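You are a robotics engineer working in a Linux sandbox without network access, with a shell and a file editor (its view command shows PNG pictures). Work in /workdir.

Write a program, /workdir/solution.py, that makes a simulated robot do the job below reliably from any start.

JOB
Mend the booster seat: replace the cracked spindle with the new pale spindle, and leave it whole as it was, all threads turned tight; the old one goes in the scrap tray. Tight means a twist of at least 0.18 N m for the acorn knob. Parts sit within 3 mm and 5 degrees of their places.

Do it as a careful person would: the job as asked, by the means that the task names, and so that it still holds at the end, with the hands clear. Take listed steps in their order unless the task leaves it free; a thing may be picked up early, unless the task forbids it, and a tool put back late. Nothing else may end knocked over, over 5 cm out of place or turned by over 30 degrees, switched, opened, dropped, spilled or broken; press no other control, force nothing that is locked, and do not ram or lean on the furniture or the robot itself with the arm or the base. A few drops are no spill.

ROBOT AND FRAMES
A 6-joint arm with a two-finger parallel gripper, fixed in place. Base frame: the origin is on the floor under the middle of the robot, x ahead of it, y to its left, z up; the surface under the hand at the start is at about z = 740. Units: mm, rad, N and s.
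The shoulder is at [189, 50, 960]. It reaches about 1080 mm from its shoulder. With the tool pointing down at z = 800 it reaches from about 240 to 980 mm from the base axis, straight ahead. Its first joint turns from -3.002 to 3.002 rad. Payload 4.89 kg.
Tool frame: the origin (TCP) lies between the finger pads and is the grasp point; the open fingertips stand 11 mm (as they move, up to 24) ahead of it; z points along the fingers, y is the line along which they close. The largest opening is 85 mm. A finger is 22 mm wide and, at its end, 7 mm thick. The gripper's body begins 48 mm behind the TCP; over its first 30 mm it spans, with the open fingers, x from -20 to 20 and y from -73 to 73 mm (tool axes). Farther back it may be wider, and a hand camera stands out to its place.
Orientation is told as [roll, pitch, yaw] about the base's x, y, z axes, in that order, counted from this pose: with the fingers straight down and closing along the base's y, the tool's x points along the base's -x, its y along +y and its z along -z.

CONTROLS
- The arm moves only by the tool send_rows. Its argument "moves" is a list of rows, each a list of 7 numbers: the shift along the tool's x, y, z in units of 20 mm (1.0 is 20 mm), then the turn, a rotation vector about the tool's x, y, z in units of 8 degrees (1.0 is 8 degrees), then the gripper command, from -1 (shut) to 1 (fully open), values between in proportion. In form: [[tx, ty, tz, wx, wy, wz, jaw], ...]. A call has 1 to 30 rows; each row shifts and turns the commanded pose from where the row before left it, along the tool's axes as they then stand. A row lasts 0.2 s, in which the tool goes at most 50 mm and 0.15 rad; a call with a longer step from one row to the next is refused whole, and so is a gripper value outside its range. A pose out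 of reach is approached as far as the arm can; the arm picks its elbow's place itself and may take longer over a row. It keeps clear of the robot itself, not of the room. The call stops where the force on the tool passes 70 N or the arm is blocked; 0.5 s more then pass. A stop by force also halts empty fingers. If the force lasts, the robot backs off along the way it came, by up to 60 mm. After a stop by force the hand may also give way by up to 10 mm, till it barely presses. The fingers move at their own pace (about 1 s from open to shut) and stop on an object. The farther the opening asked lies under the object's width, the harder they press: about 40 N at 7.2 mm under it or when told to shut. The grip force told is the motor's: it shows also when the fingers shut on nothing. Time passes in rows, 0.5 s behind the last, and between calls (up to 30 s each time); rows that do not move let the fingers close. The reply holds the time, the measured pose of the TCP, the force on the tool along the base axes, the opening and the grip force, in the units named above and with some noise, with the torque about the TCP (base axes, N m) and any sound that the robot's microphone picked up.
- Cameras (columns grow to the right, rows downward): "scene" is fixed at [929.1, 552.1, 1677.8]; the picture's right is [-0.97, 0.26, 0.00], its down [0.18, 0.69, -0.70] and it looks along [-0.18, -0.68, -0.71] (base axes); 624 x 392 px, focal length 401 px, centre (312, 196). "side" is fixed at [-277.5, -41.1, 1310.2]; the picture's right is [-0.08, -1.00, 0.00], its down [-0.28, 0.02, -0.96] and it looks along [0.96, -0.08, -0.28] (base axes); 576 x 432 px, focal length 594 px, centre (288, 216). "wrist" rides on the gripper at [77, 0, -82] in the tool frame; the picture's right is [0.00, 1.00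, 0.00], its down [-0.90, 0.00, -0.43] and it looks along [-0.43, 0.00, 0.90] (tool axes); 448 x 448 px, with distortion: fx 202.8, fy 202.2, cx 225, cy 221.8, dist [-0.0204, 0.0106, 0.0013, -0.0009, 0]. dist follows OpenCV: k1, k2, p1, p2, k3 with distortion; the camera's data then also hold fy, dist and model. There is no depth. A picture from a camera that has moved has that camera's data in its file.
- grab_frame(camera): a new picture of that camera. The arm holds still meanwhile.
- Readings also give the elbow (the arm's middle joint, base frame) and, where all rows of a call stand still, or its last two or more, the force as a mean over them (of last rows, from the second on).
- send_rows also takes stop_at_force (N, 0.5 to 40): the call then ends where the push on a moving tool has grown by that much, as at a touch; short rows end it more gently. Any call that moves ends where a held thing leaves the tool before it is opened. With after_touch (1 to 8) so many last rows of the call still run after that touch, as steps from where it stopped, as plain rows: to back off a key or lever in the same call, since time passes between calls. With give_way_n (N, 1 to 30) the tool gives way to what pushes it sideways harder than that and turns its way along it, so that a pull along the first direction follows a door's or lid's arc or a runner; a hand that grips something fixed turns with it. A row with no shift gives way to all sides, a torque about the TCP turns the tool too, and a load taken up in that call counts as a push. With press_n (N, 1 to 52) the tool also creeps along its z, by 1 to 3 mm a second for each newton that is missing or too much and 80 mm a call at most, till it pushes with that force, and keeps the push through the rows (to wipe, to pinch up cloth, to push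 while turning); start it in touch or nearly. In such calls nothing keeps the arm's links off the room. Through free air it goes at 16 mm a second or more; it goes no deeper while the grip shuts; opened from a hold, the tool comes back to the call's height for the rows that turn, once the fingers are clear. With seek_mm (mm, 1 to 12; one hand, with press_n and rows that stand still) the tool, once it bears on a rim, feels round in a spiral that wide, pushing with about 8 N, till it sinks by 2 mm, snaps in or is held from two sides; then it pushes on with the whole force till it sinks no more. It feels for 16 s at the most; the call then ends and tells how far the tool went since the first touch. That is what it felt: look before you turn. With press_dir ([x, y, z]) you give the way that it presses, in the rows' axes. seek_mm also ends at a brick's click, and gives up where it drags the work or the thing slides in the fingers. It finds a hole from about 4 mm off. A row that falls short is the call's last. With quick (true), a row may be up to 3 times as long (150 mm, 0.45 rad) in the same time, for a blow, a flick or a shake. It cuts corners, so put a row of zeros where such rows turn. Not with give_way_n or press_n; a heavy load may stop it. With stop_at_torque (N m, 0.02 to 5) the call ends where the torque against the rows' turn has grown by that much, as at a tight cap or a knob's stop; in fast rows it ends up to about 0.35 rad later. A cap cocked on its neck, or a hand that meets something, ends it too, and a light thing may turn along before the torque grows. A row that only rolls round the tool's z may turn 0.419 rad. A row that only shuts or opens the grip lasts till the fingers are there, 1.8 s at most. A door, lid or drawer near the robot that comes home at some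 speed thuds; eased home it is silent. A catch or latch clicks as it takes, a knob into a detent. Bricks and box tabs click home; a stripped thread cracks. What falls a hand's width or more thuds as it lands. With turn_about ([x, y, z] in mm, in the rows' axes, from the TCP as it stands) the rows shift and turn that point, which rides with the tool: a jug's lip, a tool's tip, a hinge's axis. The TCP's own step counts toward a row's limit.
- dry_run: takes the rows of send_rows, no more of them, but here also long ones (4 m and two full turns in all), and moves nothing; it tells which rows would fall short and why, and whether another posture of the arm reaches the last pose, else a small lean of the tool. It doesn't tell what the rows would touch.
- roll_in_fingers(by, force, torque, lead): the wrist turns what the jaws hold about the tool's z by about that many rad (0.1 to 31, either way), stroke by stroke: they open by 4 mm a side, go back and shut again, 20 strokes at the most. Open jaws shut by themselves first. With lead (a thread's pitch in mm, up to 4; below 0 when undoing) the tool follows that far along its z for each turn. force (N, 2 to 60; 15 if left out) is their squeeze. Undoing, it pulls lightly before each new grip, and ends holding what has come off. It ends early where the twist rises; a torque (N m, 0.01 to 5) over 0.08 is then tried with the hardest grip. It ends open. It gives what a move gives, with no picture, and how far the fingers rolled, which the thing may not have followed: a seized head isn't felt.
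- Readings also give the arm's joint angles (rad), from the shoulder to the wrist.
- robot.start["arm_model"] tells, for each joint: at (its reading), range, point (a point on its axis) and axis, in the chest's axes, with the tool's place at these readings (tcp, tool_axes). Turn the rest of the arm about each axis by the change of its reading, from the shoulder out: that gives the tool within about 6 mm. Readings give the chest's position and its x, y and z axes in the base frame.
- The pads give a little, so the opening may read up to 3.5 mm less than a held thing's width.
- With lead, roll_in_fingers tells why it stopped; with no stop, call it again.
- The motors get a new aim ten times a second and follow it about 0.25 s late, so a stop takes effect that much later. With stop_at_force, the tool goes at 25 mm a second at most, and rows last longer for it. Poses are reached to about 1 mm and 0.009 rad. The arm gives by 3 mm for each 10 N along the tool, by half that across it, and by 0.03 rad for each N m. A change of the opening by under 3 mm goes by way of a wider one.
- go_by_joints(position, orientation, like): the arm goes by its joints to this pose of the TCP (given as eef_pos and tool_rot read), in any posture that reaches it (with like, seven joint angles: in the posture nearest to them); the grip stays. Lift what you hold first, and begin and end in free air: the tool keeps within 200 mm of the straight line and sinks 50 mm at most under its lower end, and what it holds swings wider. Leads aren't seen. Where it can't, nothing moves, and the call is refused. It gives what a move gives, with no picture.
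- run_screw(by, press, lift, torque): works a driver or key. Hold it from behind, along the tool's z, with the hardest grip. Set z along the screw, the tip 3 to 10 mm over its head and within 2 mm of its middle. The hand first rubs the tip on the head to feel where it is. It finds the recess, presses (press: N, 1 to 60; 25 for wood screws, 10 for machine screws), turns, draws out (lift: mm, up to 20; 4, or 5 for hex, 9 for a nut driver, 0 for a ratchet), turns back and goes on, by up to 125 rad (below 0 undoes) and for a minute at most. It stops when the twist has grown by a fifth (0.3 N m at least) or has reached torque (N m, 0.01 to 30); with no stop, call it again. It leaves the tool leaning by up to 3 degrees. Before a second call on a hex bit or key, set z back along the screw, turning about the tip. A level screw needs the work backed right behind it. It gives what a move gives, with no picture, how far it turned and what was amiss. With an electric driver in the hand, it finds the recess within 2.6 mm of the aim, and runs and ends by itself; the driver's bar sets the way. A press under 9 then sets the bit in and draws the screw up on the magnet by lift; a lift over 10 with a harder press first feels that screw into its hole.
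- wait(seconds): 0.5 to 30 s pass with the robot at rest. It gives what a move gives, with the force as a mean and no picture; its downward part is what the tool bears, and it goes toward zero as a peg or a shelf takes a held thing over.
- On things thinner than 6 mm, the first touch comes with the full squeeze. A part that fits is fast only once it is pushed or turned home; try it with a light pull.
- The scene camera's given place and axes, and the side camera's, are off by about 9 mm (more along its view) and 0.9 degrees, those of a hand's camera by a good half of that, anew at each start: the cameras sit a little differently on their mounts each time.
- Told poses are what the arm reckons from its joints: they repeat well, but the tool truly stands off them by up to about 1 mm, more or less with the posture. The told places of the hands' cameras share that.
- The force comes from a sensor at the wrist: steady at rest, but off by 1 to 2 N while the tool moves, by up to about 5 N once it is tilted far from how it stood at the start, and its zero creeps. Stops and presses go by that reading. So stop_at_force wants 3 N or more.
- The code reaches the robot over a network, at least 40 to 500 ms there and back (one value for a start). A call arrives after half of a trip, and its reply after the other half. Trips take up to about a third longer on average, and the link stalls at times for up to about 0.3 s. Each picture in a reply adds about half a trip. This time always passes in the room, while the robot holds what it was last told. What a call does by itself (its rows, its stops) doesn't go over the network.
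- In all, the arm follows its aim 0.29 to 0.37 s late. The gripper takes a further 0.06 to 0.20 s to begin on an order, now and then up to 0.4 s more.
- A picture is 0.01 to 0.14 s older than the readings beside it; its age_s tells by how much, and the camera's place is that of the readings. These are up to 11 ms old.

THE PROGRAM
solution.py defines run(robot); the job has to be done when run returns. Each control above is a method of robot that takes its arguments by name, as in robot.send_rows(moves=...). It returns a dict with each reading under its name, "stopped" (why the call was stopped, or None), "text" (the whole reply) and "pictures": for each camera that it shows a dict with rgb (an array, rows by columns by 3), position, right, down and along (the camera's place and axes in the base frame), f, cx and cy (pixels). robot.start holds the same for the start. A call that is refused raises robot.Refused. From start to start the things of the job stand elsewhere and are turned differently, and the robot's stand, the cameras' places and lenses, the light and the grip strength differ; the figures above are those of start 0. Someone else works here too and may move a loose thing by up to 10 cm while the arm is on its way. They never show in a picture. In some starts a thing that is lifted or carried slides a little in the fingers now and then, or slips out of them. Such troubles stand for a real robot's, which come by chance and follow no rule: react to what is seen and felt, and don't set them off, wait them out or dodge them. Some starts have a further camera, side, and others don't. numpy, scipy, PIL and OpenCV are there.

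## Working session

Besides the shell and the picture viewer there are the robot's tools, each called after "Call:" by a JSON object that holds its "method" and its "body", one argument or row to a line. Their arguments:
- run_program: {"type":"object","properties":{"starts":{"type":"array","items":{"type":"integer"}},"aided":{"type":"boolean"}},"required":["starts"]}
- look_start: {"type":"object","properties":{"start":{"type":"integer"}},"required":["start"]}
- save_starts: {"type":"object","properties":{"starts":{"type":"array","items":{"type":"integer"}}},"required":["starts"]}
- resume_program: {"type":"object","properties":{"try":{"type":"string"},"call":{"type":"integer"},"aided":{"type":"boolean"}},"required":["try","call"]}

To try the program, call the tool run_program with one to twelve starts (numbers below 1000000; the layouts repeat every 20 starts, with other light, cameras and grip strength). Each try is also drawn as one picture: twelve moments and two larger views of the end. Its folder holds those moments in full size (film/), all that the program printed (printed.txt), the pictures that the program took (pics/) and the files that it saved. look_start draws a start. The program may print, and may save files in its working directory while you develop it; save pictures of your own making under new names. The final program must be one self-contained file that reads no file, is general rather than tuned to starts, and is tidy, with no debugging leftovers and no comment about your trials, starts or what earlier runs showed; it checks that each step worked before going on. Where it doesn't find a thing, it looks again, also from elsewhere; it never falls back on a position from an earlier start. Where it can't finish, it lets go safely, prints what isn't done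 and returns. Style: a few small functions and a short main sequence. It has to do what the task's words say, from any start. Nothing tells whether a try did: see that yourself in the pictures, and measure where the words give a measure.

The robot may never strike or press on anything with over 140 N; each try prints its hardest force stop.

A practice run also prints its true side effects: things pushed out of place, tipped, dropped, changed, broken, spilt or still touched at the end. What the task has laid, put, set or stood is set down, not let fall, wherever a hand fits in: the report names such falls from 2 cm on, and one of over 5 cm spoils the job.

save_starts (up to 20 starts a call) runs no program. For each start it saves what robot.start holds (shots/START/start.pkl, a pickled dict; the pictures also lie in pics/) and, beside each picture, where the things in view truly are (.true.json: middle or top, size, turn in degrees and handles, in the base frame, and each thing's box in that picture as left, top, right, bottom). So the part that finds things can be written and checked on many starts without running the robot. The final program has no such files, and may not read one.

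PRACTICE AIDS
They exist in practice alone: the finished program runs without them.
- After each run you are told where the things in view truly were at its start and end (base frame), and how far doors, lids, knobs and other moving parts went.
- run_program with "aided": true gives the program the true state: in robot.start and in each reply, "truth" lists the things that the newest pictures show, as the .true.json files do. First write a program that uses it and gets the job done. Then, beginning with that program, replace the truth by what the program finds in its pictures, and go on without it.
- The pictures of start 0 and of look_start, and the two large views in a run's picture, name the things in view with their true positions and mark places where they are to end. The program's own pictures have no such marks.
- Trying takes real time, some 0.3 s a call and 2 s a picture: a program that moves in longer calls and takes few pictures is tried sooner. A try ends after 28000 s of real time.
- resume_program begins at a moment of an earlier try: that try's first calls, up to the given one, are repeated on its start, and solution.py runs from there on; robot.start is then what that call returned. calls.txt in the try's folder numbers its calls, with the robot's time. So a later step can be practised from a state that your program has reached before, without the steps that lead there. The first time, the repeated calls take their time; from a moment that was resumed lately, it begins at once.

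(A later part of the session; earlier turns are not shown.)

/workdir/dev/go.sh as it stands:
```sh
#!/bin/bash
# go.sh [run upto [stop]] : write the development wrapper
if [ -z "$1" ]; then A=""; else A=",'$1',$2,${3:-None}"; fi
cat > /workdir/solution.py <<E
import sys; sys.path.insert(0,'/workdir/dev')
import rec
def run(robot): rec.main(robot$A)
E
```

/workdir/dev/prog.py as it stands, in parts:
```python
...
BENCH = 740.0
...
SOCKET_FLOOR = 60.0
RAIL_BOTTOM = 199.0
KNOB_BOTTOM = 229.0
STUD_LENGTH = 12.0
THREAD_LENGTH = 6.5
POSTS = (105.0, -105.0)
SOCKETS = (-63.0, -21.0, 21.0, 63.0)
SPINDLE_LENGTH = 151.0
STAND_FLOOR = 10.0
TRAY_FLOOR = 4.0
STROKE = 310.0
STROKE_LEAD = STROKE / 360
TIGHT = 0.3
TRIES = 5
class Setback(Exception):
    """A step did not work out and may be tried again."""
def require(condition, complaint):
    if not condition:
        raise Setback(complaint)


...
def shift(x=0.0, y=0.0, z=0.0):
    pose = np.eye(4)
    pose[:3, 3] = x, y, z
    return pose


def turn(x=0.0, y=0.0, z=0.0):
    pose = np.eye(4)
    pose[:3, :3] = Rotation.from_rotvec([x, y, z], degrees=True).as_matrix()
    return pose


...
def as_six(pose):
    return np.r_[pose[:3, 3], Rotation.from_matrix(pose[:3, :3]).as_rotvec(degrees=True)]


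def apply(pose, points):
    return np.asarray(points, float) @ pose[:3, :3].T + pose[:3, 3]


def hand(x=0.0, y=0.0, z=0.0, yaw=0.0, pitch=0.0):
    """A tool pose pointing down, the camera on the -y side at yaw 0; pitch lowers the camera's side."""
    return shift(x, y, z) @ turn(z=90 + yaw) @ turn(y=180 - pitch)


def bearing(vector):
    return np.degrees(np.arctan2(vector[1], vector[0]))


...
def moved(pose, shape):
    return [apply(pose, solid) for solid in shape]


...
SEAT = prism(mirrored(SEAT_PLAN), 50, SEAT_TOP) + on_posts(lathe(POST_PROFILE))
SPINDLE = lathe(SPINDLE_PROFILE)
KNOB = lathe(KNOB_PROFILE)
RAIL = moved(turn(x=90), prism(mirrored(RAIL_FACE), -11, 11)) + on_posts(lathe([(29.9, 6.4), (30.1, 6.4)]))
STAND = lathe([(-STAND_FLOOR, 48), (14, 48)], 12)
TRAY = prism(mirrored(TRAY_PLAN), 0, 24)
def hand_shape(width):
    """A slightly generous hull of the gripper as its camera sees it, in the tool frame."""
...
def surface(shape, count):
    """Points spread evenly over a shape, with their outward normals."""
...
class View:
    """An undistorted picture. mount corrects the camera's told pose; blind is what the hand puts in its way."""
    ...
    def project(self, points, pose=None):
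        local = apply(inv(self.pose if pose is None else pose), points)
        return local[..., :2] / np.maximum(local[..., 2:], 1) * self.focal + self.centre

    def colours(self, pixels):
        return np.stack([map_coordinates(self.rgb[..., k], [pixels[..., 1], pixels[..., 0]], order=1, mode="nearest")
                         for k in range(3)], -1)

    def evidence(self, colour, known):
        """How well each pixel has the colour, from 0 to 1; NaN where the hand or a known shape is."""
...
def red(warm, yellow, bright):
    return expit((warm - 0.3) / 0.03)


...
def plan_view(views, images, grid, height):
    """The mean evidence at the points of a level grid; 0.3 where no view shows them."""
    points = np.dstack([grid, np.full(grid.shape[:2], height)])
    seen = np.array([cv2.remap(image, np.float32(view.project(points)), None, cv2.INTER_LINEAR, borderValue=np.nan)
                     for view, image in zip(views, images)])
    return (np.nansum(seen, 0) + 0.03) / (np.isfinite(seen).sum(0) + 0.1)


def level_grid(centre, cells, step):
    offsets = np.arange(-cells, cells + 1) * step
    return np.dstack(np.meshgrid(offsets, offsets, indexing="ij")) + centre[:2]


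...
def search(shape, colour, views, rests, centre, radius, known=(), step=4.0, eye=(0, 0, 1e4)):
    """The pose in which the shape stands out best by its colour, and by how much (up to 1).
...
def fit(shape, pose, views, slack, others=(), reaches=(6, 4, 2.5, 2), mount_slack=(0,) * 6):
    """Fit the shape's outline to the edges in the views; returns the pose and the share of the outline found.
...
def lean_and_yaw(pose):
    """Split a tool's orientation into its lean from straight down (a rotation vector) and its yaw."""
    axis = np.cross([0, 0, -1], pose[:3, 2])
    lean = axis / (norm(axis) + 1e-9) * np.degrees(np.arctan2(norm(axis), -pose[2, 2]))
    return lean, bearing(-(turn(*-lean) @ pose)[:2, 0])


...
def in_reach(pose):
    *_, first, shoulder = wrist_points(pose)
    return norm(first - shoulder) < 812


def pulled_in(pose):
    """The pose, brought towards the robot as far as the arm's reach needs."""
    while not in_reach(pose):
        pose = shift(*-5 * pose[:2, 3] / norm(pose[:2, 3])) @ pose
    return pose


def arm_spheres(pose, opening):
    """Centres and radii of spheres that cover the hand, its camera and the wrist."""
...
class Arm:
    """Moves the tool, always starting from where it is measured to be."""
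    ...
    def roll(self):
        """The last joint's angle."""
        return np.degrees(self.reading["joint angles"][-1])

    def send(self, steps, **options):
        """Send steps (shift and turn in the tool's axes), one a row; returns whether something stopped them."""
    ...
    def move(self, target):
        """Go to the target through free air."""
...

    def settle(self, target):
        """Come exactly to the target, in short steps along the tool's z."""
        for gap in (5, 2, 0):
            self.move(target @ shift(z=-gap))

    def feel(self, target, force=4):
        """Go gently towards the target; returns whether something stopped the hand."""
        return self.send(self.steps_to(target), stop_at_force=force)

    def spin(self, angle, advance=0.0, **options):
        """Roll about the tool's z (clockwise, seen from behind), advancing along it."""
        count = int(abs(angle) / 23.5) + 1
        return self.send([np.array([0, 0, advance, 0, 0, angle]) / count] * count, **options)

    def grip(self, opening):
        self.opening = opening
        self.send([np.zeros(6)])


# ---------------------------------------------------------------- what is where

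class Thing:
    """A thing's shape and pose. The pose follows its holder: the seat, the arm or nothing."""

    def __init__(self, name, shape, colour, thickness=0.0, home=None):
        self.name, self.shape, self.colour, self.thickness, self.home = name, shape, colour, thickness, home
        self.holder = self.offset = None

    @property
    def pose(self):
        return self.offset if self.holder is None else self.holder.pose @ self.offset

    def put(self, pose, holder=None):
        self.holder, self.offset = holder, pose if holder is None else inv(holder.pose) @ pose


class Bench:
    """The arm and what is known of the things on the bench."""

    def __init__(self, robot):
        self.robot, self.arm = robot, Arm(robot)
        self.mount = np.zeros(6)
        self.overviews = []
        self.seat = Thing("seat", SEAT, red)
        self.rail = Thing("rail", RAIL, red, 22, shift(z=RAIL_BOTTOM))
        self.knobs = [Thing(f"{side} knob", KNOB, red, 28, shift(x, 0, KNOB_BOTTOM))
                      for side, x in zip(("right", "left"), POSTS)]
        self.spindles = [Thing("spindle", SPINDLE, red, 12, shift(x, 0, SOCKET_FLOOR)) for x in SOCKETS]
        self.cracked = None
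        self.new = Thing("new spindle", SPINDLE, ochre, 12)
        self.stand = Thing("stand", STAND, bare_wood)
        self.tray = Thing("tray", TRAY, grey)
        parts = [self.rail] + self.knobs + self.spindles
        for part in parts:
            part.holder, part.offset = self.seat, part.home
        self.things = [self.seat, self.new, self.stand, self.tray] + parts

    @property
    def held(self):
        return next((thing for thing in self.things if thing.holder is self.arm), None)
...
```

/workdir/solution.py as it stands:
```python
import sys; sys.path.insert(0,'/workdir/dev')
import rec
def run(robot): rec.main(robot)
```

View /workdir/v/m.png

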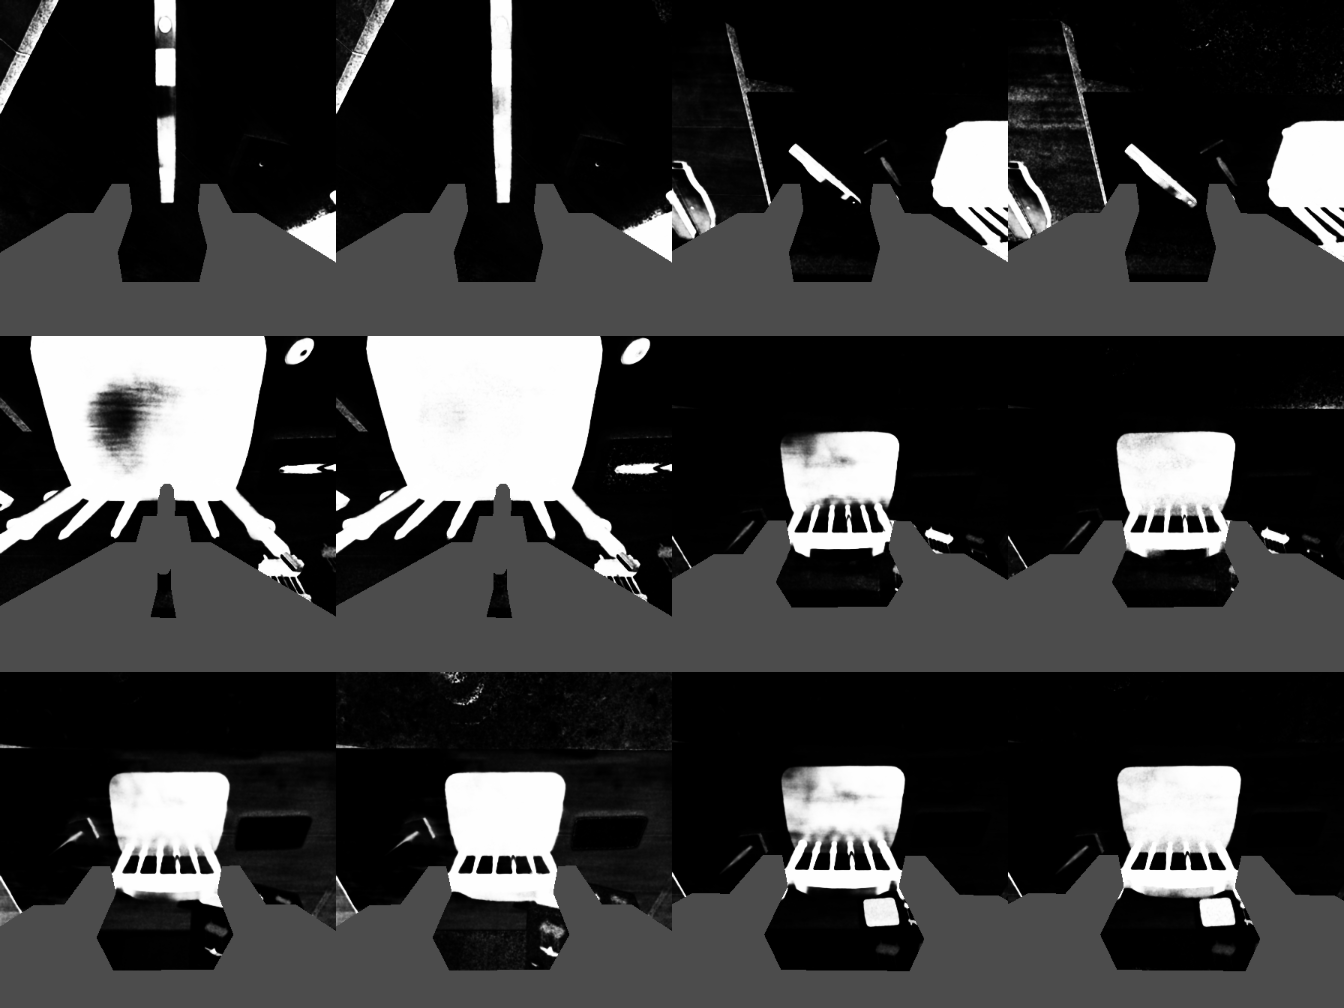

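```bash
cd /workdir/dev; cp prog.py prog_v1.py; python3 - <<'E'
s=open('prog.py').read()
s=s.replace('''    return expit((warm - 0.3) / 0.03)
''','''    glaring = expit((warm - yellow - 0.04) / 0.02) * expit((warm - 0.12) / 0.02)
    return np.maximum(expit((warm - 0.3) / 0.03), glaring)
''')
s=s.replace('''    def settle(self, target):
        """Come exactly to the target, in short steps along the tool's z."""
        for gap in (5, 2, 0):
            self.move(target @ shift(z=-gap))

''','')
head=s[:s.index('# ---------------------------------------------------------------- what is where')]
tail='''# ---------------------------------------------------------------- what is where

class Thing:
    """A thing's shape and pose. The pose follows its holder: the seat, the arm or nothing."""

    def __init__(self, name, shape, colour, thickness=0.0, home=None):
        self.name, self.shape, self.colour, self.thickness, self.home = name, shape, colour, thickness, home
        self.holder = self.offset = None
        self.lost = False

    @property
    def pose(self):
        return self.offset if self.holder is None else self.holder.pose @ self.offset

    def put(self, pose, holder=None):
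        self.holder, self.offset = holder, pose if holder is None else inv(holder.pose) @ pose
        self.lost = False


class Bench:
    """The arm and what is known of the things on the bench."""

    def __init__(self, robot):
        self.robot, self.arm = robot, Arm(robot)
        self.mount = np.zeros(6)
        self.overviews = []
        self.seat = Thing("seat", SEAT, red)
        self.rail = Thing("rail", RAIL, red, 22, shift(z=RAIL_BOTTOM))
        self.knobs = [Thing(f"{side} knob", KNOB, red, 28, shift(x, 0, KNOB_BOTTOM))
                      for side, x in zip(("right", "left"), POSTS)]
        self.spindles = [Thing("spindle", SPINDLE, red, 12, shift(x, 0, SOCKET_FLOOR)) for x in SOCKETS]
        self.cracked = None
        self.new = Thing("new spindle", SPINDLE, ochre, 12)
        self.stand = Thing("stand", STAND, bare_wood)
        self.tray = Thing("tray", TRAY, grey)
        parts = [self.rail] + self.knobs + self.spindles
        for part in parts:
            part.holder, part.offset = self.seat, part.home
        self.things = [self.seat, self.new, self.stand, self.tray] + parts

    @property
    def held(self):
        return next((thing for thing in self.things if thing.holder is self.arm), None)

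    def assembly(self, thing):
        """The thing's shape with all that is mounted on it, in its own frame."""
        return thing.shape + [solid for part in self.things if part.holder is thing
                              for solid in moved(part.offset, part.shape)]

    def standing(self, but=None):
        """The things on the bench whose place is known."""
        return [thing for thing in self.things if thing.offset is not None and thing.holder is not self.arm
                and (but is None or but not in (thing, thing.holder))]

    def others(self, but=None):
        return [solid for thing in self.standing(but) for solid in moved(thing.pose, thing.shape)]

    def obstacles(self, but=None):
        return np.concatenate([apply(thing.pose, surface(thing.shape, 1500 if thing is self.seat else 200)[0])
                               for thing in self.standing(but)])

    def clearance(self, poses, opening, but=None):
        """For each tool pose, the room that hand and wrist have from the things and the bench."""
        tree = cKDTree(self.obstacles(but))
        spheres = [arm_spheres(pose, opening) for pose in poses]
        return np.array([np.r_[tree.query(centres)[0] - radii, (centres[:, 2] - radii - BENCH)[radii > 20]].min()
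                         if in_reach(pose) else -99 for pose, (centres, radii) in zip(poses, spheres)])

    def hang(self, pose):
        """How far the hand and its load reach below the TCP in this pose."""
        centres, radii = arm_spheres(pose, self.arm.opening)
        load = moved(pose @ self.held.offset, self.held.shape) if self.held else []
        return pose[2, 3] - min([(centres[:, 2] - radii).min()] + [solid[..., 2].min() for solid in load])

    def travel(self, target):
        """Go to the target over the top of whatever stands near the way."""
        start = self.arm.pose
        points = self.obstacles()
        near = cKDTree(np.linspace(start[:2, 3], target[:2, 3], 20)).query(points[:, :2])[0] < 170
        height = points[near, 2].max(initial=BENCH + 50) + max(self.hang(start), self.hang(target)) + 15
        for pose in (start, target):
            if pose[2, 3] < height - 8:
                self.arm.move(pulled_in(shift(z=height - pose[2, 3]) @ pose))
                self.check_hold()
        self.arm.move(target)
        self.check_hold()

    def check_hold(self):
        thing = self.held
        if thing and self.arm.width < thing.thickness - 6:
            thing.put(thing.pose)
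            thing.lost = True
            raise Setback(f"the {thing.name} is not in the fingers")

    def look(self, pose=None):
        """A picture of the hand camera, from this pose if one is given."""
        if pose is not None:
            self.travel(pulled_in(pose))
        picture = self.robot.grab_frame(camera="wrist")["pictures"]["wrist"]
        view = View(picture, self.mount, moved(self.arm.pose, hand_shape(self.arm.width)))
        if self.held:
            self.track_hold(self.held, view)
            view.blind += moved(self.held.pose, self.held.shape)
        return view

    def track_hold(self, thing, view):
        """Follow a slide of the thing in the fingers. A knob is too round to show a tilt or a small slide."""
        slack, least = ((2, 0, 3, 0, 0, 0), 3.5) if thing.shape is KNOB else ((3, 0, 3, 0, 3, 0), 0)
        tool, share = fit(moved(thing.offset, thing.shape), self.arm.pose, [view], slack, reaches=(12, 6, 3, 2))
        note("hold", thing, share, tool @ thing.offset, [view])
        if share > 0.5 and norm((tool - self.arm.pose)[:3, 3]) > least:
            thing.put(tool @ thing.offset, self.arm)

    def track(self, thing, views):
        """Correct from these views the pose of a thing, or that of the seat if the thing is mounted on it."""
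        thing = thing.holder or thing
        pose, share = fit(self.assembly(thing), thing.pose, views, (8, 8, 0, 0, 0, 3), self.others(thing))
        note("track", thing, share, pose, views)
        thing.lost = share < 0.55
        require(not thing.lost, f"the {thing.name} is not where it was")
        thing.put(pose)

    def find(self, thing, views, centre, radius):
        """Search for a loose thing and fit it; returns whether it was found."""
        shape, others, yaw = self.assembly(thing), self.others(thing), bearing(self.seat.pose[:2, 0])
        if thing is self.seat:
            pose, score = search_seat(self, views[-1], centre, radius, yaw + np.arange(-42, 43, 6), 5)
        else:
            yaws = yaw + (np.arange(-88, 90, 4) if thing in (self.rail, self.tray) else np.zeros(1))
            rests = upright(BENCH + STAND_FLOOR * (thing is self.new), yaws)
            pose, score = search(shape, thing.colour, views, rests, centre, radius, others, step=3)
        pose, share = fit(shape, pose, views, (10, 10, 0, 0, 0, 4), others, (10, 6, 3, 2))
        note(f"find {score:.2f}", thing, share, pose, views)
        if score > 0.25 and share > 0.5:
            thing.put(pose)
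            if thing is self.new:
                self.stand.put(pose)
            return True
        return False

    def facing(self, place):
        """A frame on the bench under this place, turned like the seat."""
        return shift(*place[:2], BENCH) @ turn(z=bearing(self.seat.pose[:2, 0]))


def note(*args):
    pass


# ---------------------------------------------------------------- looking round

def upright(height, yaws):
    return [shift(z=height) @ turn(z=yaw) for yaw in yaws]


def search_seat(bench, view, centre, radius, yaws, step):
    eye = view.pose[:3, 3] - [*centre[:2], 0]
    return search(bench.assembly(bench.seat), red, [view], upright(BENCH, yaws), centre, radius, step=step, eye=eye)


def measure_seat(bench):
    """Find the seat, and from five views of it also how the hand camera sits on its mount."""
    seat, shape = bench.seat, bench.assembly(bench.seat)
    scene = View(bench.robot.grab_frame(camera="scene")["pictures"]["scene"])
    seat.put(search_seat(bench, scene, (550, 0), 700, range(0, 360, 10), 8)[0])
    bench.arm.grip(85)
    views = [bench.look(seat.pose @ hand(0, -110, 380))]
    yaws = bearing(seat.pose[:2, 0]) + np.arange(-42, 43, 6)
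    seat.put(search_seat(bench, views[0], seat.pose[:2, 3], 160, yaws, 5)[0])
    mount_slack = (5, 5, 8, 0.7, 0.7, 0.7)
    pose, share = fit(shape, seat.pose, views, (20, 20, 0, 0, 0, 5), (), (14, 10, 6, 3), mount_slack)
    note("first", seat, share, pose, views)
    require(share > 0.55, "the seat was not found")
    seat.put(pose)
    for place in (hand(-30, -10, 320, -90), hand(0, -90, 295, 0, 35), hand(30, -10, 320, 90), hand(60, 30, 320, 145)):
        views.append(bench.look(seat.pose @ place))
    pose, share = fit(shape, seat.pose, views, (20, 20, 2, 0, 0, 5), (), (10, 6, 4, 2.5, 2), mount_slack)
    note("survey", seat, share, pose, views)
    require(share > 0.6, "the views of the seat do not agree")
    seat.put(pose)
    return views[0], views[2]


def crack_score(spindle, view):
    """How much paler than the rest of the spindle its palest streaks are."""
    line = [(x, 0, z) for z in range(25, 120) for x in (-1.5, 0, 1.5)]
    green = view.colours(view.project(apply(spindle.pose, line)))[:, 1]
    return np.percentile(green, 93) / np.median(green)


def survey(bench):
    seat = bench.seat
    overview, front = measure_seat(bench)
    scores = [crack_score(spindle, front) for spindle in bench.spindles]
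    require(max(scores) > 1.3 * sorted(scores)[-2], "no spindle shows a crack")
    bench.cracked = bench.spindles[np.argmax(scores)]
    bench.cracked.name, bench.new.home = "cracked spindle", bench.cracked.home
    bench.overviews = [overview] + [bench.look(seat.pose @ hand(x, y, 380)) for x, y in ((200, -130), (370, -110))]
    for thing in (bench.tray, bench.new):
        require(bench.find(thing, bench.overviews, seat.pose[:2, 3], 520), f"the {thing.name} was not found")


def locate(bench, thing):
    """Look for a thing near its last place, then from other sides and farther round."""
    frame, views = bench.facing(thing.pose[:3, 3]), []
    height = {bench.seat: 380, bench.new: 310, bench.tray: 320}.get(thing, 220)
    if thing is bench.new:
        bench.stand.offset = None
    for x, y, radius in ((0, 0, 130), (120, -40, 130), (-120, -40, 200), (0, -100, 300)):
        views.append(bench.look(frame @ hand(x, y - (height - 250) * 0.9, height)))
        if bench.find(thing, views, frame[:2, 3], radius):
            return
    raise Setback(f"the {thing.name} was not found")


def free_spot(bench, thing, yaws, length):
    """A pose for the held thing on bare bench, near the seat and the robot, with room for the hand."""
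    seat, step = bench.seat, 10
    grid, known = level_grid(seat.pose[:3, 3], 60, step), bench.others()
    views = bench.overviews
    bare = plan_view(views, [view.evidence(bare_wood, known) for view in views], grid, BENCH)
    room = step * cv2.distanceTransform(np.uint8(cv2.GaussianBlur(bare, (0, 0), 1) > 0.55), cv2.DIST_L2, 5)
    room = np.minimum(room, cKDTree(bench.obstacles()[:, :2]).query(grid)[0])
    cost = norm(grid - apply(seat.pose, [0, -80, 0])[:2], axis=2) + 0.5 * norm(grid, axis=2)
    spots = []
    for yaw in yaws:
        frame = bench.facing((0, 0)) @ turn(z=yaw)
        along = np.rint(np.linspace(-0.5, 0.5, 7)[:, None] * length * frame[:2, 0] / step).astype(int)
        least = np.min([np.roll(room, cells, (0, 1)) for cells in along], 0)
        fits = (least > 60) & (norm(grid, axis=2) > 400)
        spots += zip((cost - 2 * np.minimum(least, 100))[fits], [shift(*place) @ frame for place in grid[fits]])
    for _, spot in sorted(spots, key=lambda entry: entry[0])[:400]:
        tool = spot @ inv(thing.offset)
        if bench.clearance([tool, shift(z=120) @ tool], 50).min() > 20:
            return spot
    raise Setback(f"there is no room for the {thing.name}")


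# ---------------------------------------------------------------- handling parts

KNOB_GRASP = hand(z=32)
RAIL_GRASP = hand(z=44, yaw=90)
TOP_GRASP = hand(z=135)
SIDE_GRASP = hand(z=115, pitch=60) @ shift(z=-11)
HOPS = ((0, 0), (1.6, 0), (-1.6, 0), (0, 1.4), (0, -1.4), (3.2, 0), (-3.2, 0))


def reach_for(bench, thing, grasp, approach):
    """Bring the open hand along its z to this pose on the thing."""
    arm, tool = bench.arm, thing.pose @ grasp
    arm.move(tool @ shift(z=-approach - 3))
    arm.move(tool @ shift(z=-approach))
    if arm.feel(tool, 5):
        arm.move(tool @ shift(z=-approach))
        raise Setback(f"the fingers met something on the way to the {thing.name}")


def take(bench, thing, grasp, approach):
    """Reach for the thing and shut the fingers on it."""
    arm, opening = bench.arm, thing.thickness + 20
    arm.grip(opening)
    reach_for(bench, thing, grasp, approach)
    arm.grip(0)
    if abs(arm.width - thing.thickness) > 4:
        arm.grip(opening)
        arm.move(arm.pose @ shift(z=-approach))
        (thing.holder or thing).lost = True
        raise Setback(f"the fingers did not shut on the {thing.name}")
    x, _, z = (inv(arm.pose) @ thing.pose @ grasp)[:3, 3]
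    thing.put(arm.pose @ shift(x, 0, z) @ inv(grasp), arm)


def lift(bench, height, force=8):
    """Draw the held thing straight up; returns whether it came."""
    stuck = bench.arm.feel(shift(z=height) @ bench.arm.pose, force)
    bench.check_hold()
    return not stuck


def lower(bench, goal, gap, force=4):
    """Lower the held thing onto the goal pose from gap above it; returns how high above it the thing stopped."""
    thing = bench.held
    tool = goal @ inv(thing.offset)
    for height in (gap + 5, gap + 2, gap):
        bench.arm.move(shift(z=height) @ tool)
    bench.arm.feel(shift(z=-10) @ tool, force)
    bench.check_hold()
    note("lowered", thing, (thing.pose - goal)[2, 3], thing.pose, [])
    return (thing.pose - goal)[2, 3]


def mate(bench, part, gap, home_within, force=4):
    """Lower the held part into its place on the seat; while it lands on a rim, try again a little to the side."""
    for x, y in HOPS:
        yaw = lean_and_yaw(bench.arm.pose)[1]
        goal = shift(*apply(turn(z=yaw), [x, y, 0])) @ bench.seat.pose @ part.home
        if part.shape is not RAIL:
            goal = goal @ turn(z=bearing(part.pose[:2, 0]) - bearing(goal[:2, 0]))
        height = lower(bench, goal, gap, force)
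        if height < home_within:
            return
        lift(bench, gap + 5 - height, 15)
        bench.track(bench.seat, [bench.look()])
    raise Setback(f"the {part.name} does not go into its place")


def release(bench, pose, holder, opening, retreat):
    """Let go of the held thing, which rests at the pose, and draw the hand back."""
    arm = bench.arm
    bench.held.put(pose, holder)
    arm.grip(opening)
    arm.move(arm.pose @ shift(z=-retreat))


def park(bench, thing):
    """Stand the held thing on the bench."""
    spot = free_spot(bench, thing, (0, -45, -85), 240) if thing is bench.rail else free_spot(bench, thing, (0,), 0)
    bench.look(shift(z=30) @ spot @ inv(thing.offset))
    require(abs(lower(bench, spot, 12)) < 9, f"the {thing.name} did not come down on the bench")
    release(bench, spot, None, thing.thickness + 20, 50)


def pick_up(bench, thing, grasp):
    """Take a part that stands on the bench, after looking where it is now."""
    bench.arm.grip(60)
    locate(bench, thing)
    bench.track(thing, [bench.look(thing.pose @ grasp @ shift(z=-60))])
    take(bench, thing, grasp, 30)


def regrip_knob(bench, knob, height, roll, opening):
    """Open, turn the wrist back to this angle, centre it on the post at this height above the knob's place, shut."""
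    arm = bench.arm
    arm.grip(38)
    arm.spin(roll - arm.roll)
    place = bench.seat.pose @ shift(z=height) @ knob.home @ KNOB_GRASP
    tool = shift(*place[:3, 3]) @ turn(z=lean_and_yaw(arm.pose)[1]) @ turn(y=180)
    miss = as_six(inv(arm.pose) @ tool)
    if norm(miss[:3]) > 0.8 or norm(miss[3:]) > 0.6:
        arm.send([miss])
    arm.grip(opening)
    require(abs(arm.width - knob.thickness) < 4, f"the fingers did not shut on the {knob.name}")


def unscrew(bench, knob):
    arm = bench.arm
    arm.grip(38)
    bench.track(knob, [bench.look(knob.pose @ hand(0, 20, 80))])
    reach_for(bench, knob, KNOB_GRASP, 26)
    for stroke in range(16):
        height = min(stroke * STROKE_LEAD, THREAD_LENGTH)
        regrip_knob(bench, knob, height, STROKE / 2, 0 if stroke in (0, 7) or stroke > 7 else 23)
        arm.spin(-STROKE, -STROKE_LEAD)
        if (stroke + 1) * STROKE_LEAD > THREAD_LENGTH:
            knob.put(arm.pose @ inv(KNOB_GRASP), arm)
            if lift(bench, 12, 4):
                arm.spin(-arm.roll, -6)
                return
            knob.put(bench.seat.pose @ knob.home, bench.seat)
    raise Setback(f"the {knob.name} does not come off")


def take_off_knob(bench, knob):
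    if knob.holder is bench.seat:
        unscrew(bench, knob)
    if bench.held is knob:
        park(bench, knob)


def take_off_rail(bench, rail):
    if rail.holder is bench.seat:
        bench.arm.grip(60)
        bench.track(rail, [bench.look(rail.pose @ RAIL_GRASP @ shift(z=-60))])
        take(bench, rail, RAIL_GRASP, 30)
        require(lift(bench, 50), "the rail does not lift off")
    if bench.held is rail:
        park(bench, rail)


def scrap(bench, spindle):
    """Pull the cracked spindle and lay it in the tray."""
    arm, seat, tray = bench.arm, bench.seat, bench.tray
    if spindle.holder is seat:
        arm.grip(60)
        bench.track(seat, [bench.look(spindle.pose @ shift(y=-70) @ SIDE_GRASP)])
        take(bench, spindle, SIDE_GRASP, 30)
        require(lift(bench, 28), "the cracked spindle does not come out")
        arm.move(seat.pose @ shift(y=-70) @ inv(seat.pose) @ arm.pose)
    locate(bench, tray)
    tools = []
    for yaw in (-90, 90):
        for lean in (-30, -15, 0, 15, 30):
            tool = tray.pose @ turn(x=lean) @ hand(yaw=yaw, pitch=-20)
            middle = apply(tool @ spindle.offset, [0, 0, SPINDLE_LENGTH / 2])
            tools.append(shift(*apply(tray.pose, [0, -lean / 4, TRAY_FLOOR + 20]) - middle) @ tool)
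    room = np.minimum(bench.clearance(tools, 24, tray), bench.clearance([shift(z=100) @ tool for tool in tools], 24))
    tool = tools[np.argmax(room)]
    bench.track(tray, [bench.look(shift(z=80) @ tool)])
    arm.move(shift(z=20) @ tool)
    arm.feel(shift(z=-25) @ tool, 3)
    bench.check_hold()
    release(bench, spindle.pose, None, 24, 60)


def fetch_new_spindle(bench, spindle):
    bench.arm.grip(60)
    locate(bench, spindle)
    grasps = [turn(z=yaw) @ TOP_GRASP for yaw in (0, 45, -45, 90, -90, 135)]
    grasp = grasps[np.argmax(np.minimum(bench.clearance([spindle.pose @ g for g in grasps], 32, spindle), 30))]
    side = 90 if lean_and_yaw(grasp)[1] < 100 else -90
    views = [bench.look(spindle.pose @ turn(z=yaw) @ grasp @ shift(z=-60)) for yaw in (side, 0)]
    bench.track(spindle, views)
    take(bench, spindle, grasp, 42)
    require(lift(bench, 22), "the new spindle does not come out of its stand")


def insert_spindle(bench, spindle):
    seat = bench.seat
    if bench.held is not spindle:
        fetch_new_spindle(bench, spindle)
    spindle.offset = spindle.offset @ turn(z=lean_and_yaw(inv(spindle.offset))[1] - lean_and_yaw(TOP_GRASP)[1])
    bench.travel(seat.pose @ shift(0, -60, 40) @ spindle.home @ inv(spindle.offset))
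    bench.arm.move(seat.pose @ shift(z=32) @ spindle.home @ inv(spindle.offset))
    bench.track(seat, [bench.look()])
    mate(bench, spindle, 19, 6)
    release(bench, seat.pose @ spindle.home, seat, 26, 50)


def put_on_rail(bench, rail):
    seat = bench.seat
    if bench.held is not rail:
        pick_up(bench, rail, RAIL_GRASP)
    bench.track(seat, [bench.look(seat.pose @ shift(0, -45, 62) @ rail.home @ inv(rail.offset))])
    bench.arm.move(seat.pose @ shift(z=58) @ rail.home @ inv(rail.offset))
    mate(bench, rail, 46, 4, 5)
    release(bench, seat.pose @ rail.home, seat, 45, 50)


def screw_on(bench, knob):
    arm, seat = bench.arm, bench.seat
    if bench.held is not knob:
        pick_up(bench, knob, KNOB_GRASP)
    views = [bench.look(seat.pose @ shift(z=26) @ knob.home @ inv(knob.offset))]
    arm.spin(-STROKE / 2 - arm.roll)
    bench.track(seat, views + [bench.look()])
    mate(bench, knob, STUD_LENGTH + 5, THREAD_LENGTH + 3, 3)
    knob.put(seat.pose @ knob.home, seat)
    for stroke in range(6):
        if stroke:
            regrip_knob(bench, knob, THREAD_LENGTH - stroke * STROKE_LEAD, -STROKE / 2, 23)
        if arm.spin(STROKE, press_n=3, stop_at_torque=0.25):
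            break
    regrip_knob(bench, knob, 0, 0, 23)
    for _ in range(3):
        arm.reading = bench.robot.roll_in_fingers(by=15, force=15, torque=TIGHT, lead=1)
        if arm.reading["stopped"] and arm.reading["fingers rolled"] < 0.2:
            break
    arm.opening = 42
    arm.move(arm.pose @ shift(z=-30))


def inspect(bench):
    seat = bench.seat
    bench.arm.grip(85)
    views = [bench.look(seat.pose @ hand(x, -110, 300, 0, 35)) for x in (60, -60)]
    bench.track(seat, views)
    for part in bench.things:
        if part.holder is seat:
            slack = (0, 0, 0, 2, 2, 0) if part.shape is SPINDLE else (0, 0, 4, 0, 0, 0)
            pose, share = fit(part.shape, part.pose, views, slack, bench.others(part))
            note("inspect", part, share, pose, views, as_six(inv(part.pose) @ pose))


def attempt(bench, step, *parts):
    for _ in range(TRIES):
        try:
            if bench.seat.lost:
                locate(bench, bench.seat)
            step(bench, *parts)
            return
        except Setback as setback:
            print(f"{step.__name__}: {setback}")
            if "left the tool" in str(setback) or "not in the fingers" in str(setback):
                bench.arm.grip(85)
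                bench.robot.grab_frame(camera="wrist")
                for x in (0, 200, -200):
                    bench.arm.move(pulled_in(shift(z=BENCH + 380 - bench.arm.pose[2, 3]) @ bench.arm.pose))
                    bench.arm.move(pulled_in(bench.seat.pose @ hand(x, -110, 380)))
                    bench.robot.grab_frame(camera="wrist")
                raise SystemExit
    raise SystemExit


def run(robot):
    bench = Bench(robot)
    try:
        attempt(bench, survey)
        for knob in bench.knobs:
            attempt(bench, take_off_knob, knob)
        attempt(bench, take_off_rail, bench.rail)
        attempt(bench, scrap, bench.cracked)
        attempt(bench, insert_spindle, bench.new)
        attempt(bench, put_on_rail, bench.rail)
        for knob in reversed(bench.knobs):
            attempt(bench, screw_on, knob)
        attempt(bench, inspect)
    except SystemExit:
        print("gave up")
'''
open('prog.py','w').write(head+tail)
E
python3 - <<'E'
import sys; sys.path.insert(0,'/workdir/dev')
from prog import *
print([lean_and_yaw(turn(z=y)@TOP_GRASP)[1] for y in (0,45,-45,90,-90,135)])
off=inv(turn(z=45)@TOP_GRASP); off2=off@turn(z=lean_and_yaw(inv(off))[1]-lean_and_yaw(TOP_GRASP)[1]); print(np.abs(off2-inv(TOP_GRASP)).max())
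print(turn(z=90)@turn(y=180))
E
./go.sh
```

```text
[np.float64(89.99999999999999), np.float64(135.0), np.float64(44.999999999999986), np.float64(179.99999999999997), np.float64(-0.0), np.float64(-135.00000000000003)]
3.584040704829236e-17
[[-2.22044605e-16 -1.00000000e+00  2.71926215e-32  0.00000000e+00]
 [-1.00000000e+00  2.22044605e-16  1.22464680e-16  0.00000000e+00]
 [-1.22464680e-16  0.00000000e+00 -1.00000000e+00  0.00000000e+00]
 [ 0.00000000e+00  0.00000000e+00  0.00000000e+00  1.00000000e+00]]
```

```bash
cd /workdir/dev; python3 - <<'E'
s=open('prog.py').read()
old=s[s.index("    grasps = [turn(z=yaw) @ TOP_GRASP"):s.index("    require(lift(bench, 22)")]
new='''    hover = spindle.pose @ shift(z=60)
    pairs = [(yaw - np.copysign(90, yaw - 1), yaw) for yaw in (0, 45, -45, 90, -90, 135)]
    room = [bench.clearance([hover @ turn(z=side) @ TOP_GRASP, spindle.pose @ turn(z=yaw) @ TOP_GRASP], 45,
                            spindle).min() for side, yaw in pairs]
    side, yaw = pairs[np.argmax(np.minimum(room, 30))]
    bench.arm.grip(45)
    bench.track(spindle, [bench.look(hover @ turn(z=angle) @ TOP_GRASP) for angle in (side, yaw)])
    spindle.put(spindle.pose @ turn(z=yaw))
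    take(bench, spindle, TOP_GRASP, 42)
'''
s=s.replace(old,new)
s=s.replace("    spindle.offset = spindle.offset @ turn(z=lean_and_yaw(inv(spindle.offset))[1] - lean_and_yaw(TOP_GRASP)[1])\n","")
open('prog.py','w').write(s)
E
python3 -c "import prog"
```

```text
(no output)
```

Call:
{"method": "run_program", "body": {
  "starts": [1,2],
  "aided": true
}}

```text
start 1: the program ran to its end; ended at 649 s after 341 calls; force stops 0; side effects: none; picture: runs/020_start1/film.png
truly, at the start (base frame, mm): dark spindle middle [694.0, -180.0, 875.0], turned -135.0 degrees; pale spindle middle [396.0, -358.0, 825.0], turned -102.0 degrees; dark spindle middle [634.0, -240.0, 875.0], turned -135.0 degrees; dark spindle middle [605.0, -269.0, 875.0], turned -135.0 degrees; comb rail middle [649.0, -225.0, 964.0], turned -135.0 degrees; acorn knob middle [723.0, -151.0, 986.0], turned -135.0 degrees; acorn knob middle [575.0, -299.0, 986.0], turned -135.0 degrees; cracked spindle middle [664.0, -210.0, 875.0], turned -135.0 degrees; scrap top [856.0, 7.0, 744.0], turned -133.0 degrees
truly, at the end (base frame, mm): dark spindle middle [709.0, -173.0, 875.0], turned -122.0 degrees; pale spindle middle [678.0, -202.0, 876.0], turned -91.0 degrees; dark spindle middle [648.0, -231.0, 875.0], turned -122.0 degrees; dark spindle middle [617.0, -260.0, 876.0], turned -135.0 degrees; comb rail middle [663.0, -216.0, 964.0], turned -137.0 degrees; acorn knob middle [739.0, -144.0, 986.0], turned 151.0 degrees; acorn knob middle [459.0, -269.0, 757.0], turned 18.0 degrees; cracked spindle middle [857.0, 6.0, 752.0], turned -46.0 degrees; scrap top [856.0, 7.0, 744.0], turned -133.0 degrees; spindle stand middle [396.0, -358.0, 752.0], turned -102.0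 degrees; booster seat middle [609.0, -159.0, 860.0], turned -137.0 degrees
3 -0.1] tilt 0 dyaw 0.1 [-0.7  0.3 -0.1]
141 279s lowered rail -0.32 
148 290s track seat 0.90 err [-0.4 -0.2  0.4] tilt 0 dyaw 0.2
159 308s hold cracked spindle 0.60 err [-0.1 -0.7  0.1] tilt 59 [ 1.2 -0.3 -1. ]
159 308s find 0.57 tray 0.51 err [0.3 1.1 0. ] tilt None dyaw -2.1
162 313s hold cracked spindle 0.44 err [ 0.1 -0.7 -0.3] tilt 79 [ 0.1 -0.4 -0.1]
162 313s track tray 0.86 err [-0.3 -0.2  0. ] tilt None dyaw -0.0
170 328s find 0.63 new spindle 0.95 err [-0.  -2.6  0.5] tilt 0
175 337s track new spindle 0.77 err [-0.   0.1  0.5] tilt 0
186 355s hold new spindle 0.84 err [-0.  -1.3 -1. ] tilt 0 [-0.1  0.5  0.6]
186 355s track seat 0.81 err [-0.9 -0.3  0.4] tilt 0 dyaw 0.1
190 360s lowered new spindle -0.27 
197 371s find 0.88 rail 0.84 err [-1.1  0.   0. ] tilt 0 dyaw 0.2
199 373s track rail 0.98 err [-0.6 -0.1  0. ] tilt 0 dyaw 0.1
207 386s hold rail 0.69 err [-0.1 -0.2 -0. ] tilt 0 dyaw 0.5 [-0.3  5.8  0. ]
207 386s track seat 0.78 err [-0.6 -0.9  0.4] tilt 0 dyaw 0.2
212 395s lowered rail 0.30 
218 404s find 0.88 left knob 1.00 err [-0.7 -0.2  0.5] tilt 0
222 409s track left knob 1.00 err [-0.6 -0.1  0.5] tilt 0
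231 423s hold left knob 0.71 err [-0.2 -1.7  0.1] tilt 1 [ 1.3 -0.2  0. ]
233 425s hold left knob 0.83 err [-0.1  1.7  2.4] tilt 1 [ 1.9 -1.9  0. ]
233 425s track seat 0.80 err [-1.  -0.3  0.4] tilt 0 dyaw 0.0
237 431s lowered left knob 5.82 
 # 266 roll_in_fingers the twist at the wrist rose to the torque asked for [] 5.777
 # 267 roll_in_fingers the twist at the wrist rose to the torque asked for [] 0.0
273 558s find 0.88 right knob 1.00 err [-0.  -0.3  0.5] tilt 0
277 563s track right knob 1.00 err [-0.1 -0.2  0.5] tilt 0
screw_on: the fingers did not shut on the right knob
288 578s find 0.80 right knob 0.93 err [-0.3 -0.7  0.5] tilt 0
292 583s track right knob 1.00 err [-0.7 -0.4  0.5] tilt 0
screw_on: the fingers met something on the way to the right knob
303 599s find 0.88 right knob 1.00 err [-0.8 -0.2  0.5] tilt 0
307 604s track right knob 1.00 err [-0.5 -0.1  0.5] tilt 0
screw_on: the fingers met something on the way to the right knob
318 619s find 0.88 right knob 1.00 err [-0.9 -0.3  0.5] tilt 0
322 624s track right knob 1.00 err [-0.7 -0.4  0.5] tilt 0
screw_on: the fingers met something on the way to the right knob
332 637s find 0.88 right knob 1.00 err [-0.6 -0.5  0.5] tilt 0
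336 642s track right knob 1.00 err [-0.5 -0.3  0.5] tilt 0
screw_on: the fingers met something on the way to the right knob
gave up
calls 341 real 757

start 2: the program ran to its end; ended at 804 s after 340 calls; force stops 0; side effects: none; picture: runs/020_start2/film.png
truly, at the start (base frame, mm): dark spindle middle [800.0, -216.0, 875.0], turned -135.0 degrees; pale spindle middle [591.0, -393.0, 825.0], turned -123.0 degrees; dark spindle middle [740.0, -275.0, 875.0], turned -135.0 degrees; dark spindle middle [711.0, -305.0, 875.0], turned -135.0 degrees; comb rail middle [755.0, -260.0, 964.0], turned -135.0 degrees; acorn knob middle [829.0, -186.0, 986.0], turned -135.0 degrees; acorn knob middle [681.0, -334.0, 986.0], turned -135.0 degrees; cracked spindle middle [770.0, -245.0, 875.0], turned -135.0 degrees; scrap top [962.0, -28.0, 744.0], turned -133.0 degrees
truly, at the end (base frame, mm): dark spindle middle [800.0, -218.0, 875.0], turned -135.0 degrees; pale spindle middle [770.0, -247.0, 875.0], turned -123.0 degrees; dark spindle middle [741.0, -277.0, 875.0], turned -135.0 degrees; dark spindle middle [711.0, -306.0, 875.0], turned -135.0 degrees; comb rail middle [756.0, -263.0, 964.0], turned -135.0 degrees; acorn knob middle [830.0, -188.0, 986.0], turned 155.0 degrees; acorn knob middle [681.0, -336.0, 986.0], turned 85.0 degrees; cracked spindle middle [983.0, -38.0, 752.0], turned 149.0 degrees; scrap top [960.0, -26.0, 744.0], turned -132.0 degrees; booster seat middle [700.0, -206.0, 860.0], turned -135.0 degrees; scrap tray middle [960.0, -26.0, 752.0], turned -132.0 degrees; spindle stand middle [591.0, -393.0, 752.0], turned -123.0 degrees
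] tilt 0
190 401s hold new spindle 0.73 err [ 0.4 -1.   0.3] tilt 1 [ 1.  -0.7 -0.2]
190 401s track seat 0.89 err [ 0.4 -0.6  0.3] tilt 0 dyaw 0.1
194 408s lowered new spindle 1.04 
201 419s find 0.87 rail 0.93 err [ 0.2 -0.1  0. ] tilt 0 dyaw 0.3
203 422s track rail 0.98 err [ 0.4 -0.5  0. ] tilt 0 dyaw 0.3
211 437s hold rail 0.48 err [-0.  -0.   0.4] tilt 1 dyaw -0.1 [-0.3 -0.8  0.9]
211 437s track seat 0.69 err [ 0.1 -0.1  0.3] tilt 0 dyaw -0.0
216 446s lowered rail 0.06 
222 456s find 0.88 left knob 1.00 err [-0.3  0.3  0.5] tilt 0
224 459s track left knob 1.00 err [-0.3 -0.   0.5] tilt 0
233 475s hold left knob 0.74 err [-0.7 -1.9  1.7] tilt 1 [ 2.4 -1.6  0. ]
235 478s hold left knob 0.79 err [ 0.   0.1 -0.3] tilt 0 [ 1.  -0.3 -0. ]
235 478s track seat 0.85 err [0.5 0.1 0.3] tilt 0 dyaw 0.1
239 484s lowered left knob 11.06 
241 486s hold left knob 0.73 err [ 0.2  0.5 -0.2] tilt 0 [1.5 0.2 0. ]
241 486s track seat 0.84 err [0.6 1.1 0.3] tilt 0 dyaw -0.2
245 492s lowered left knob 5.96 
 # 274 roll_in_fingers the twist at the wrist rose to the torque asked for [] 5.061
 # 275 roll_in_fingers the twist at the wrist rose to the torque asked for [] 0.716
 # 276 roll_in_fingers the twist at the wrist rose to the torque asked for [] 0.0
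282 638s find 0.89 right knob 1.00 err [0.6 0.5 0.5] tilt 0
286 644s track right knob 1.00 err [0.6 0.1 0.5] tilt 0
295 659s hold right knob 0.96 err [-0.1 -2.3  1.6] tilt 1 [ 2.2 -2.7 -0. ]
297 662s hold right knob 0.78 err [-0.1  0.3 -0.1] tilt 0 [ 0.1 -0.3 -0. ]
297 662s track seat 0.82 err [-0.3 -0.1  0.3] tilt 0 dyaw -0.4
301 668s lowered right knob 8.57 
 # 332 roll_in_fingers the twist at the wrist rose to the torque asked for [] 6.702
 # 333 roll_in_fingers the twist at the wrist rose to the torque asked for [] 0.0
340 804s track seat 0.94 err [0.3 0.3 0.3] tilt 0 dyaw -0.0
340 804s inspect new spindle 0.96 err [-0.1 -0.7  0.3] tilt 0 [ 0.  -0.   0.   1.1  0.1 -0. ]
340 804s inspect rail 0.92 err [-0.4 -0.6  0. ] tilt 0 dyaw -0.0 [ 0.  -0.   0.2  0.   0.  -0. ]
340 804s inspect right knob 0.89 err [-0.1  0.8  0.6] tilt 0 [ 0.   0.   0.3  0.   0.  -0. ]
340 804s inspect left knob 0.87 err [-0.   0.1  0.4] tilt 0 [ 0.   0.   0.1  0.   0.  -0. ]
340 804s inspect spindle 0.98 err [-0.5  0.1  0.3] tilt 0 [ 0.  0.  0. -0. -0. -0.]
340 804s inspect spindle 1.00 err [ 0.  -0.3  0.3] tilt 0 [ 0.   0.   0.   0.2 -0.  -0. ]
340 804s inspect spindle 1.00 err [0.3 0.6 0.3] tilt 0 [ 0.   0.   0.   0.1 -0.  -0. ]
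calls 340 real 934
```

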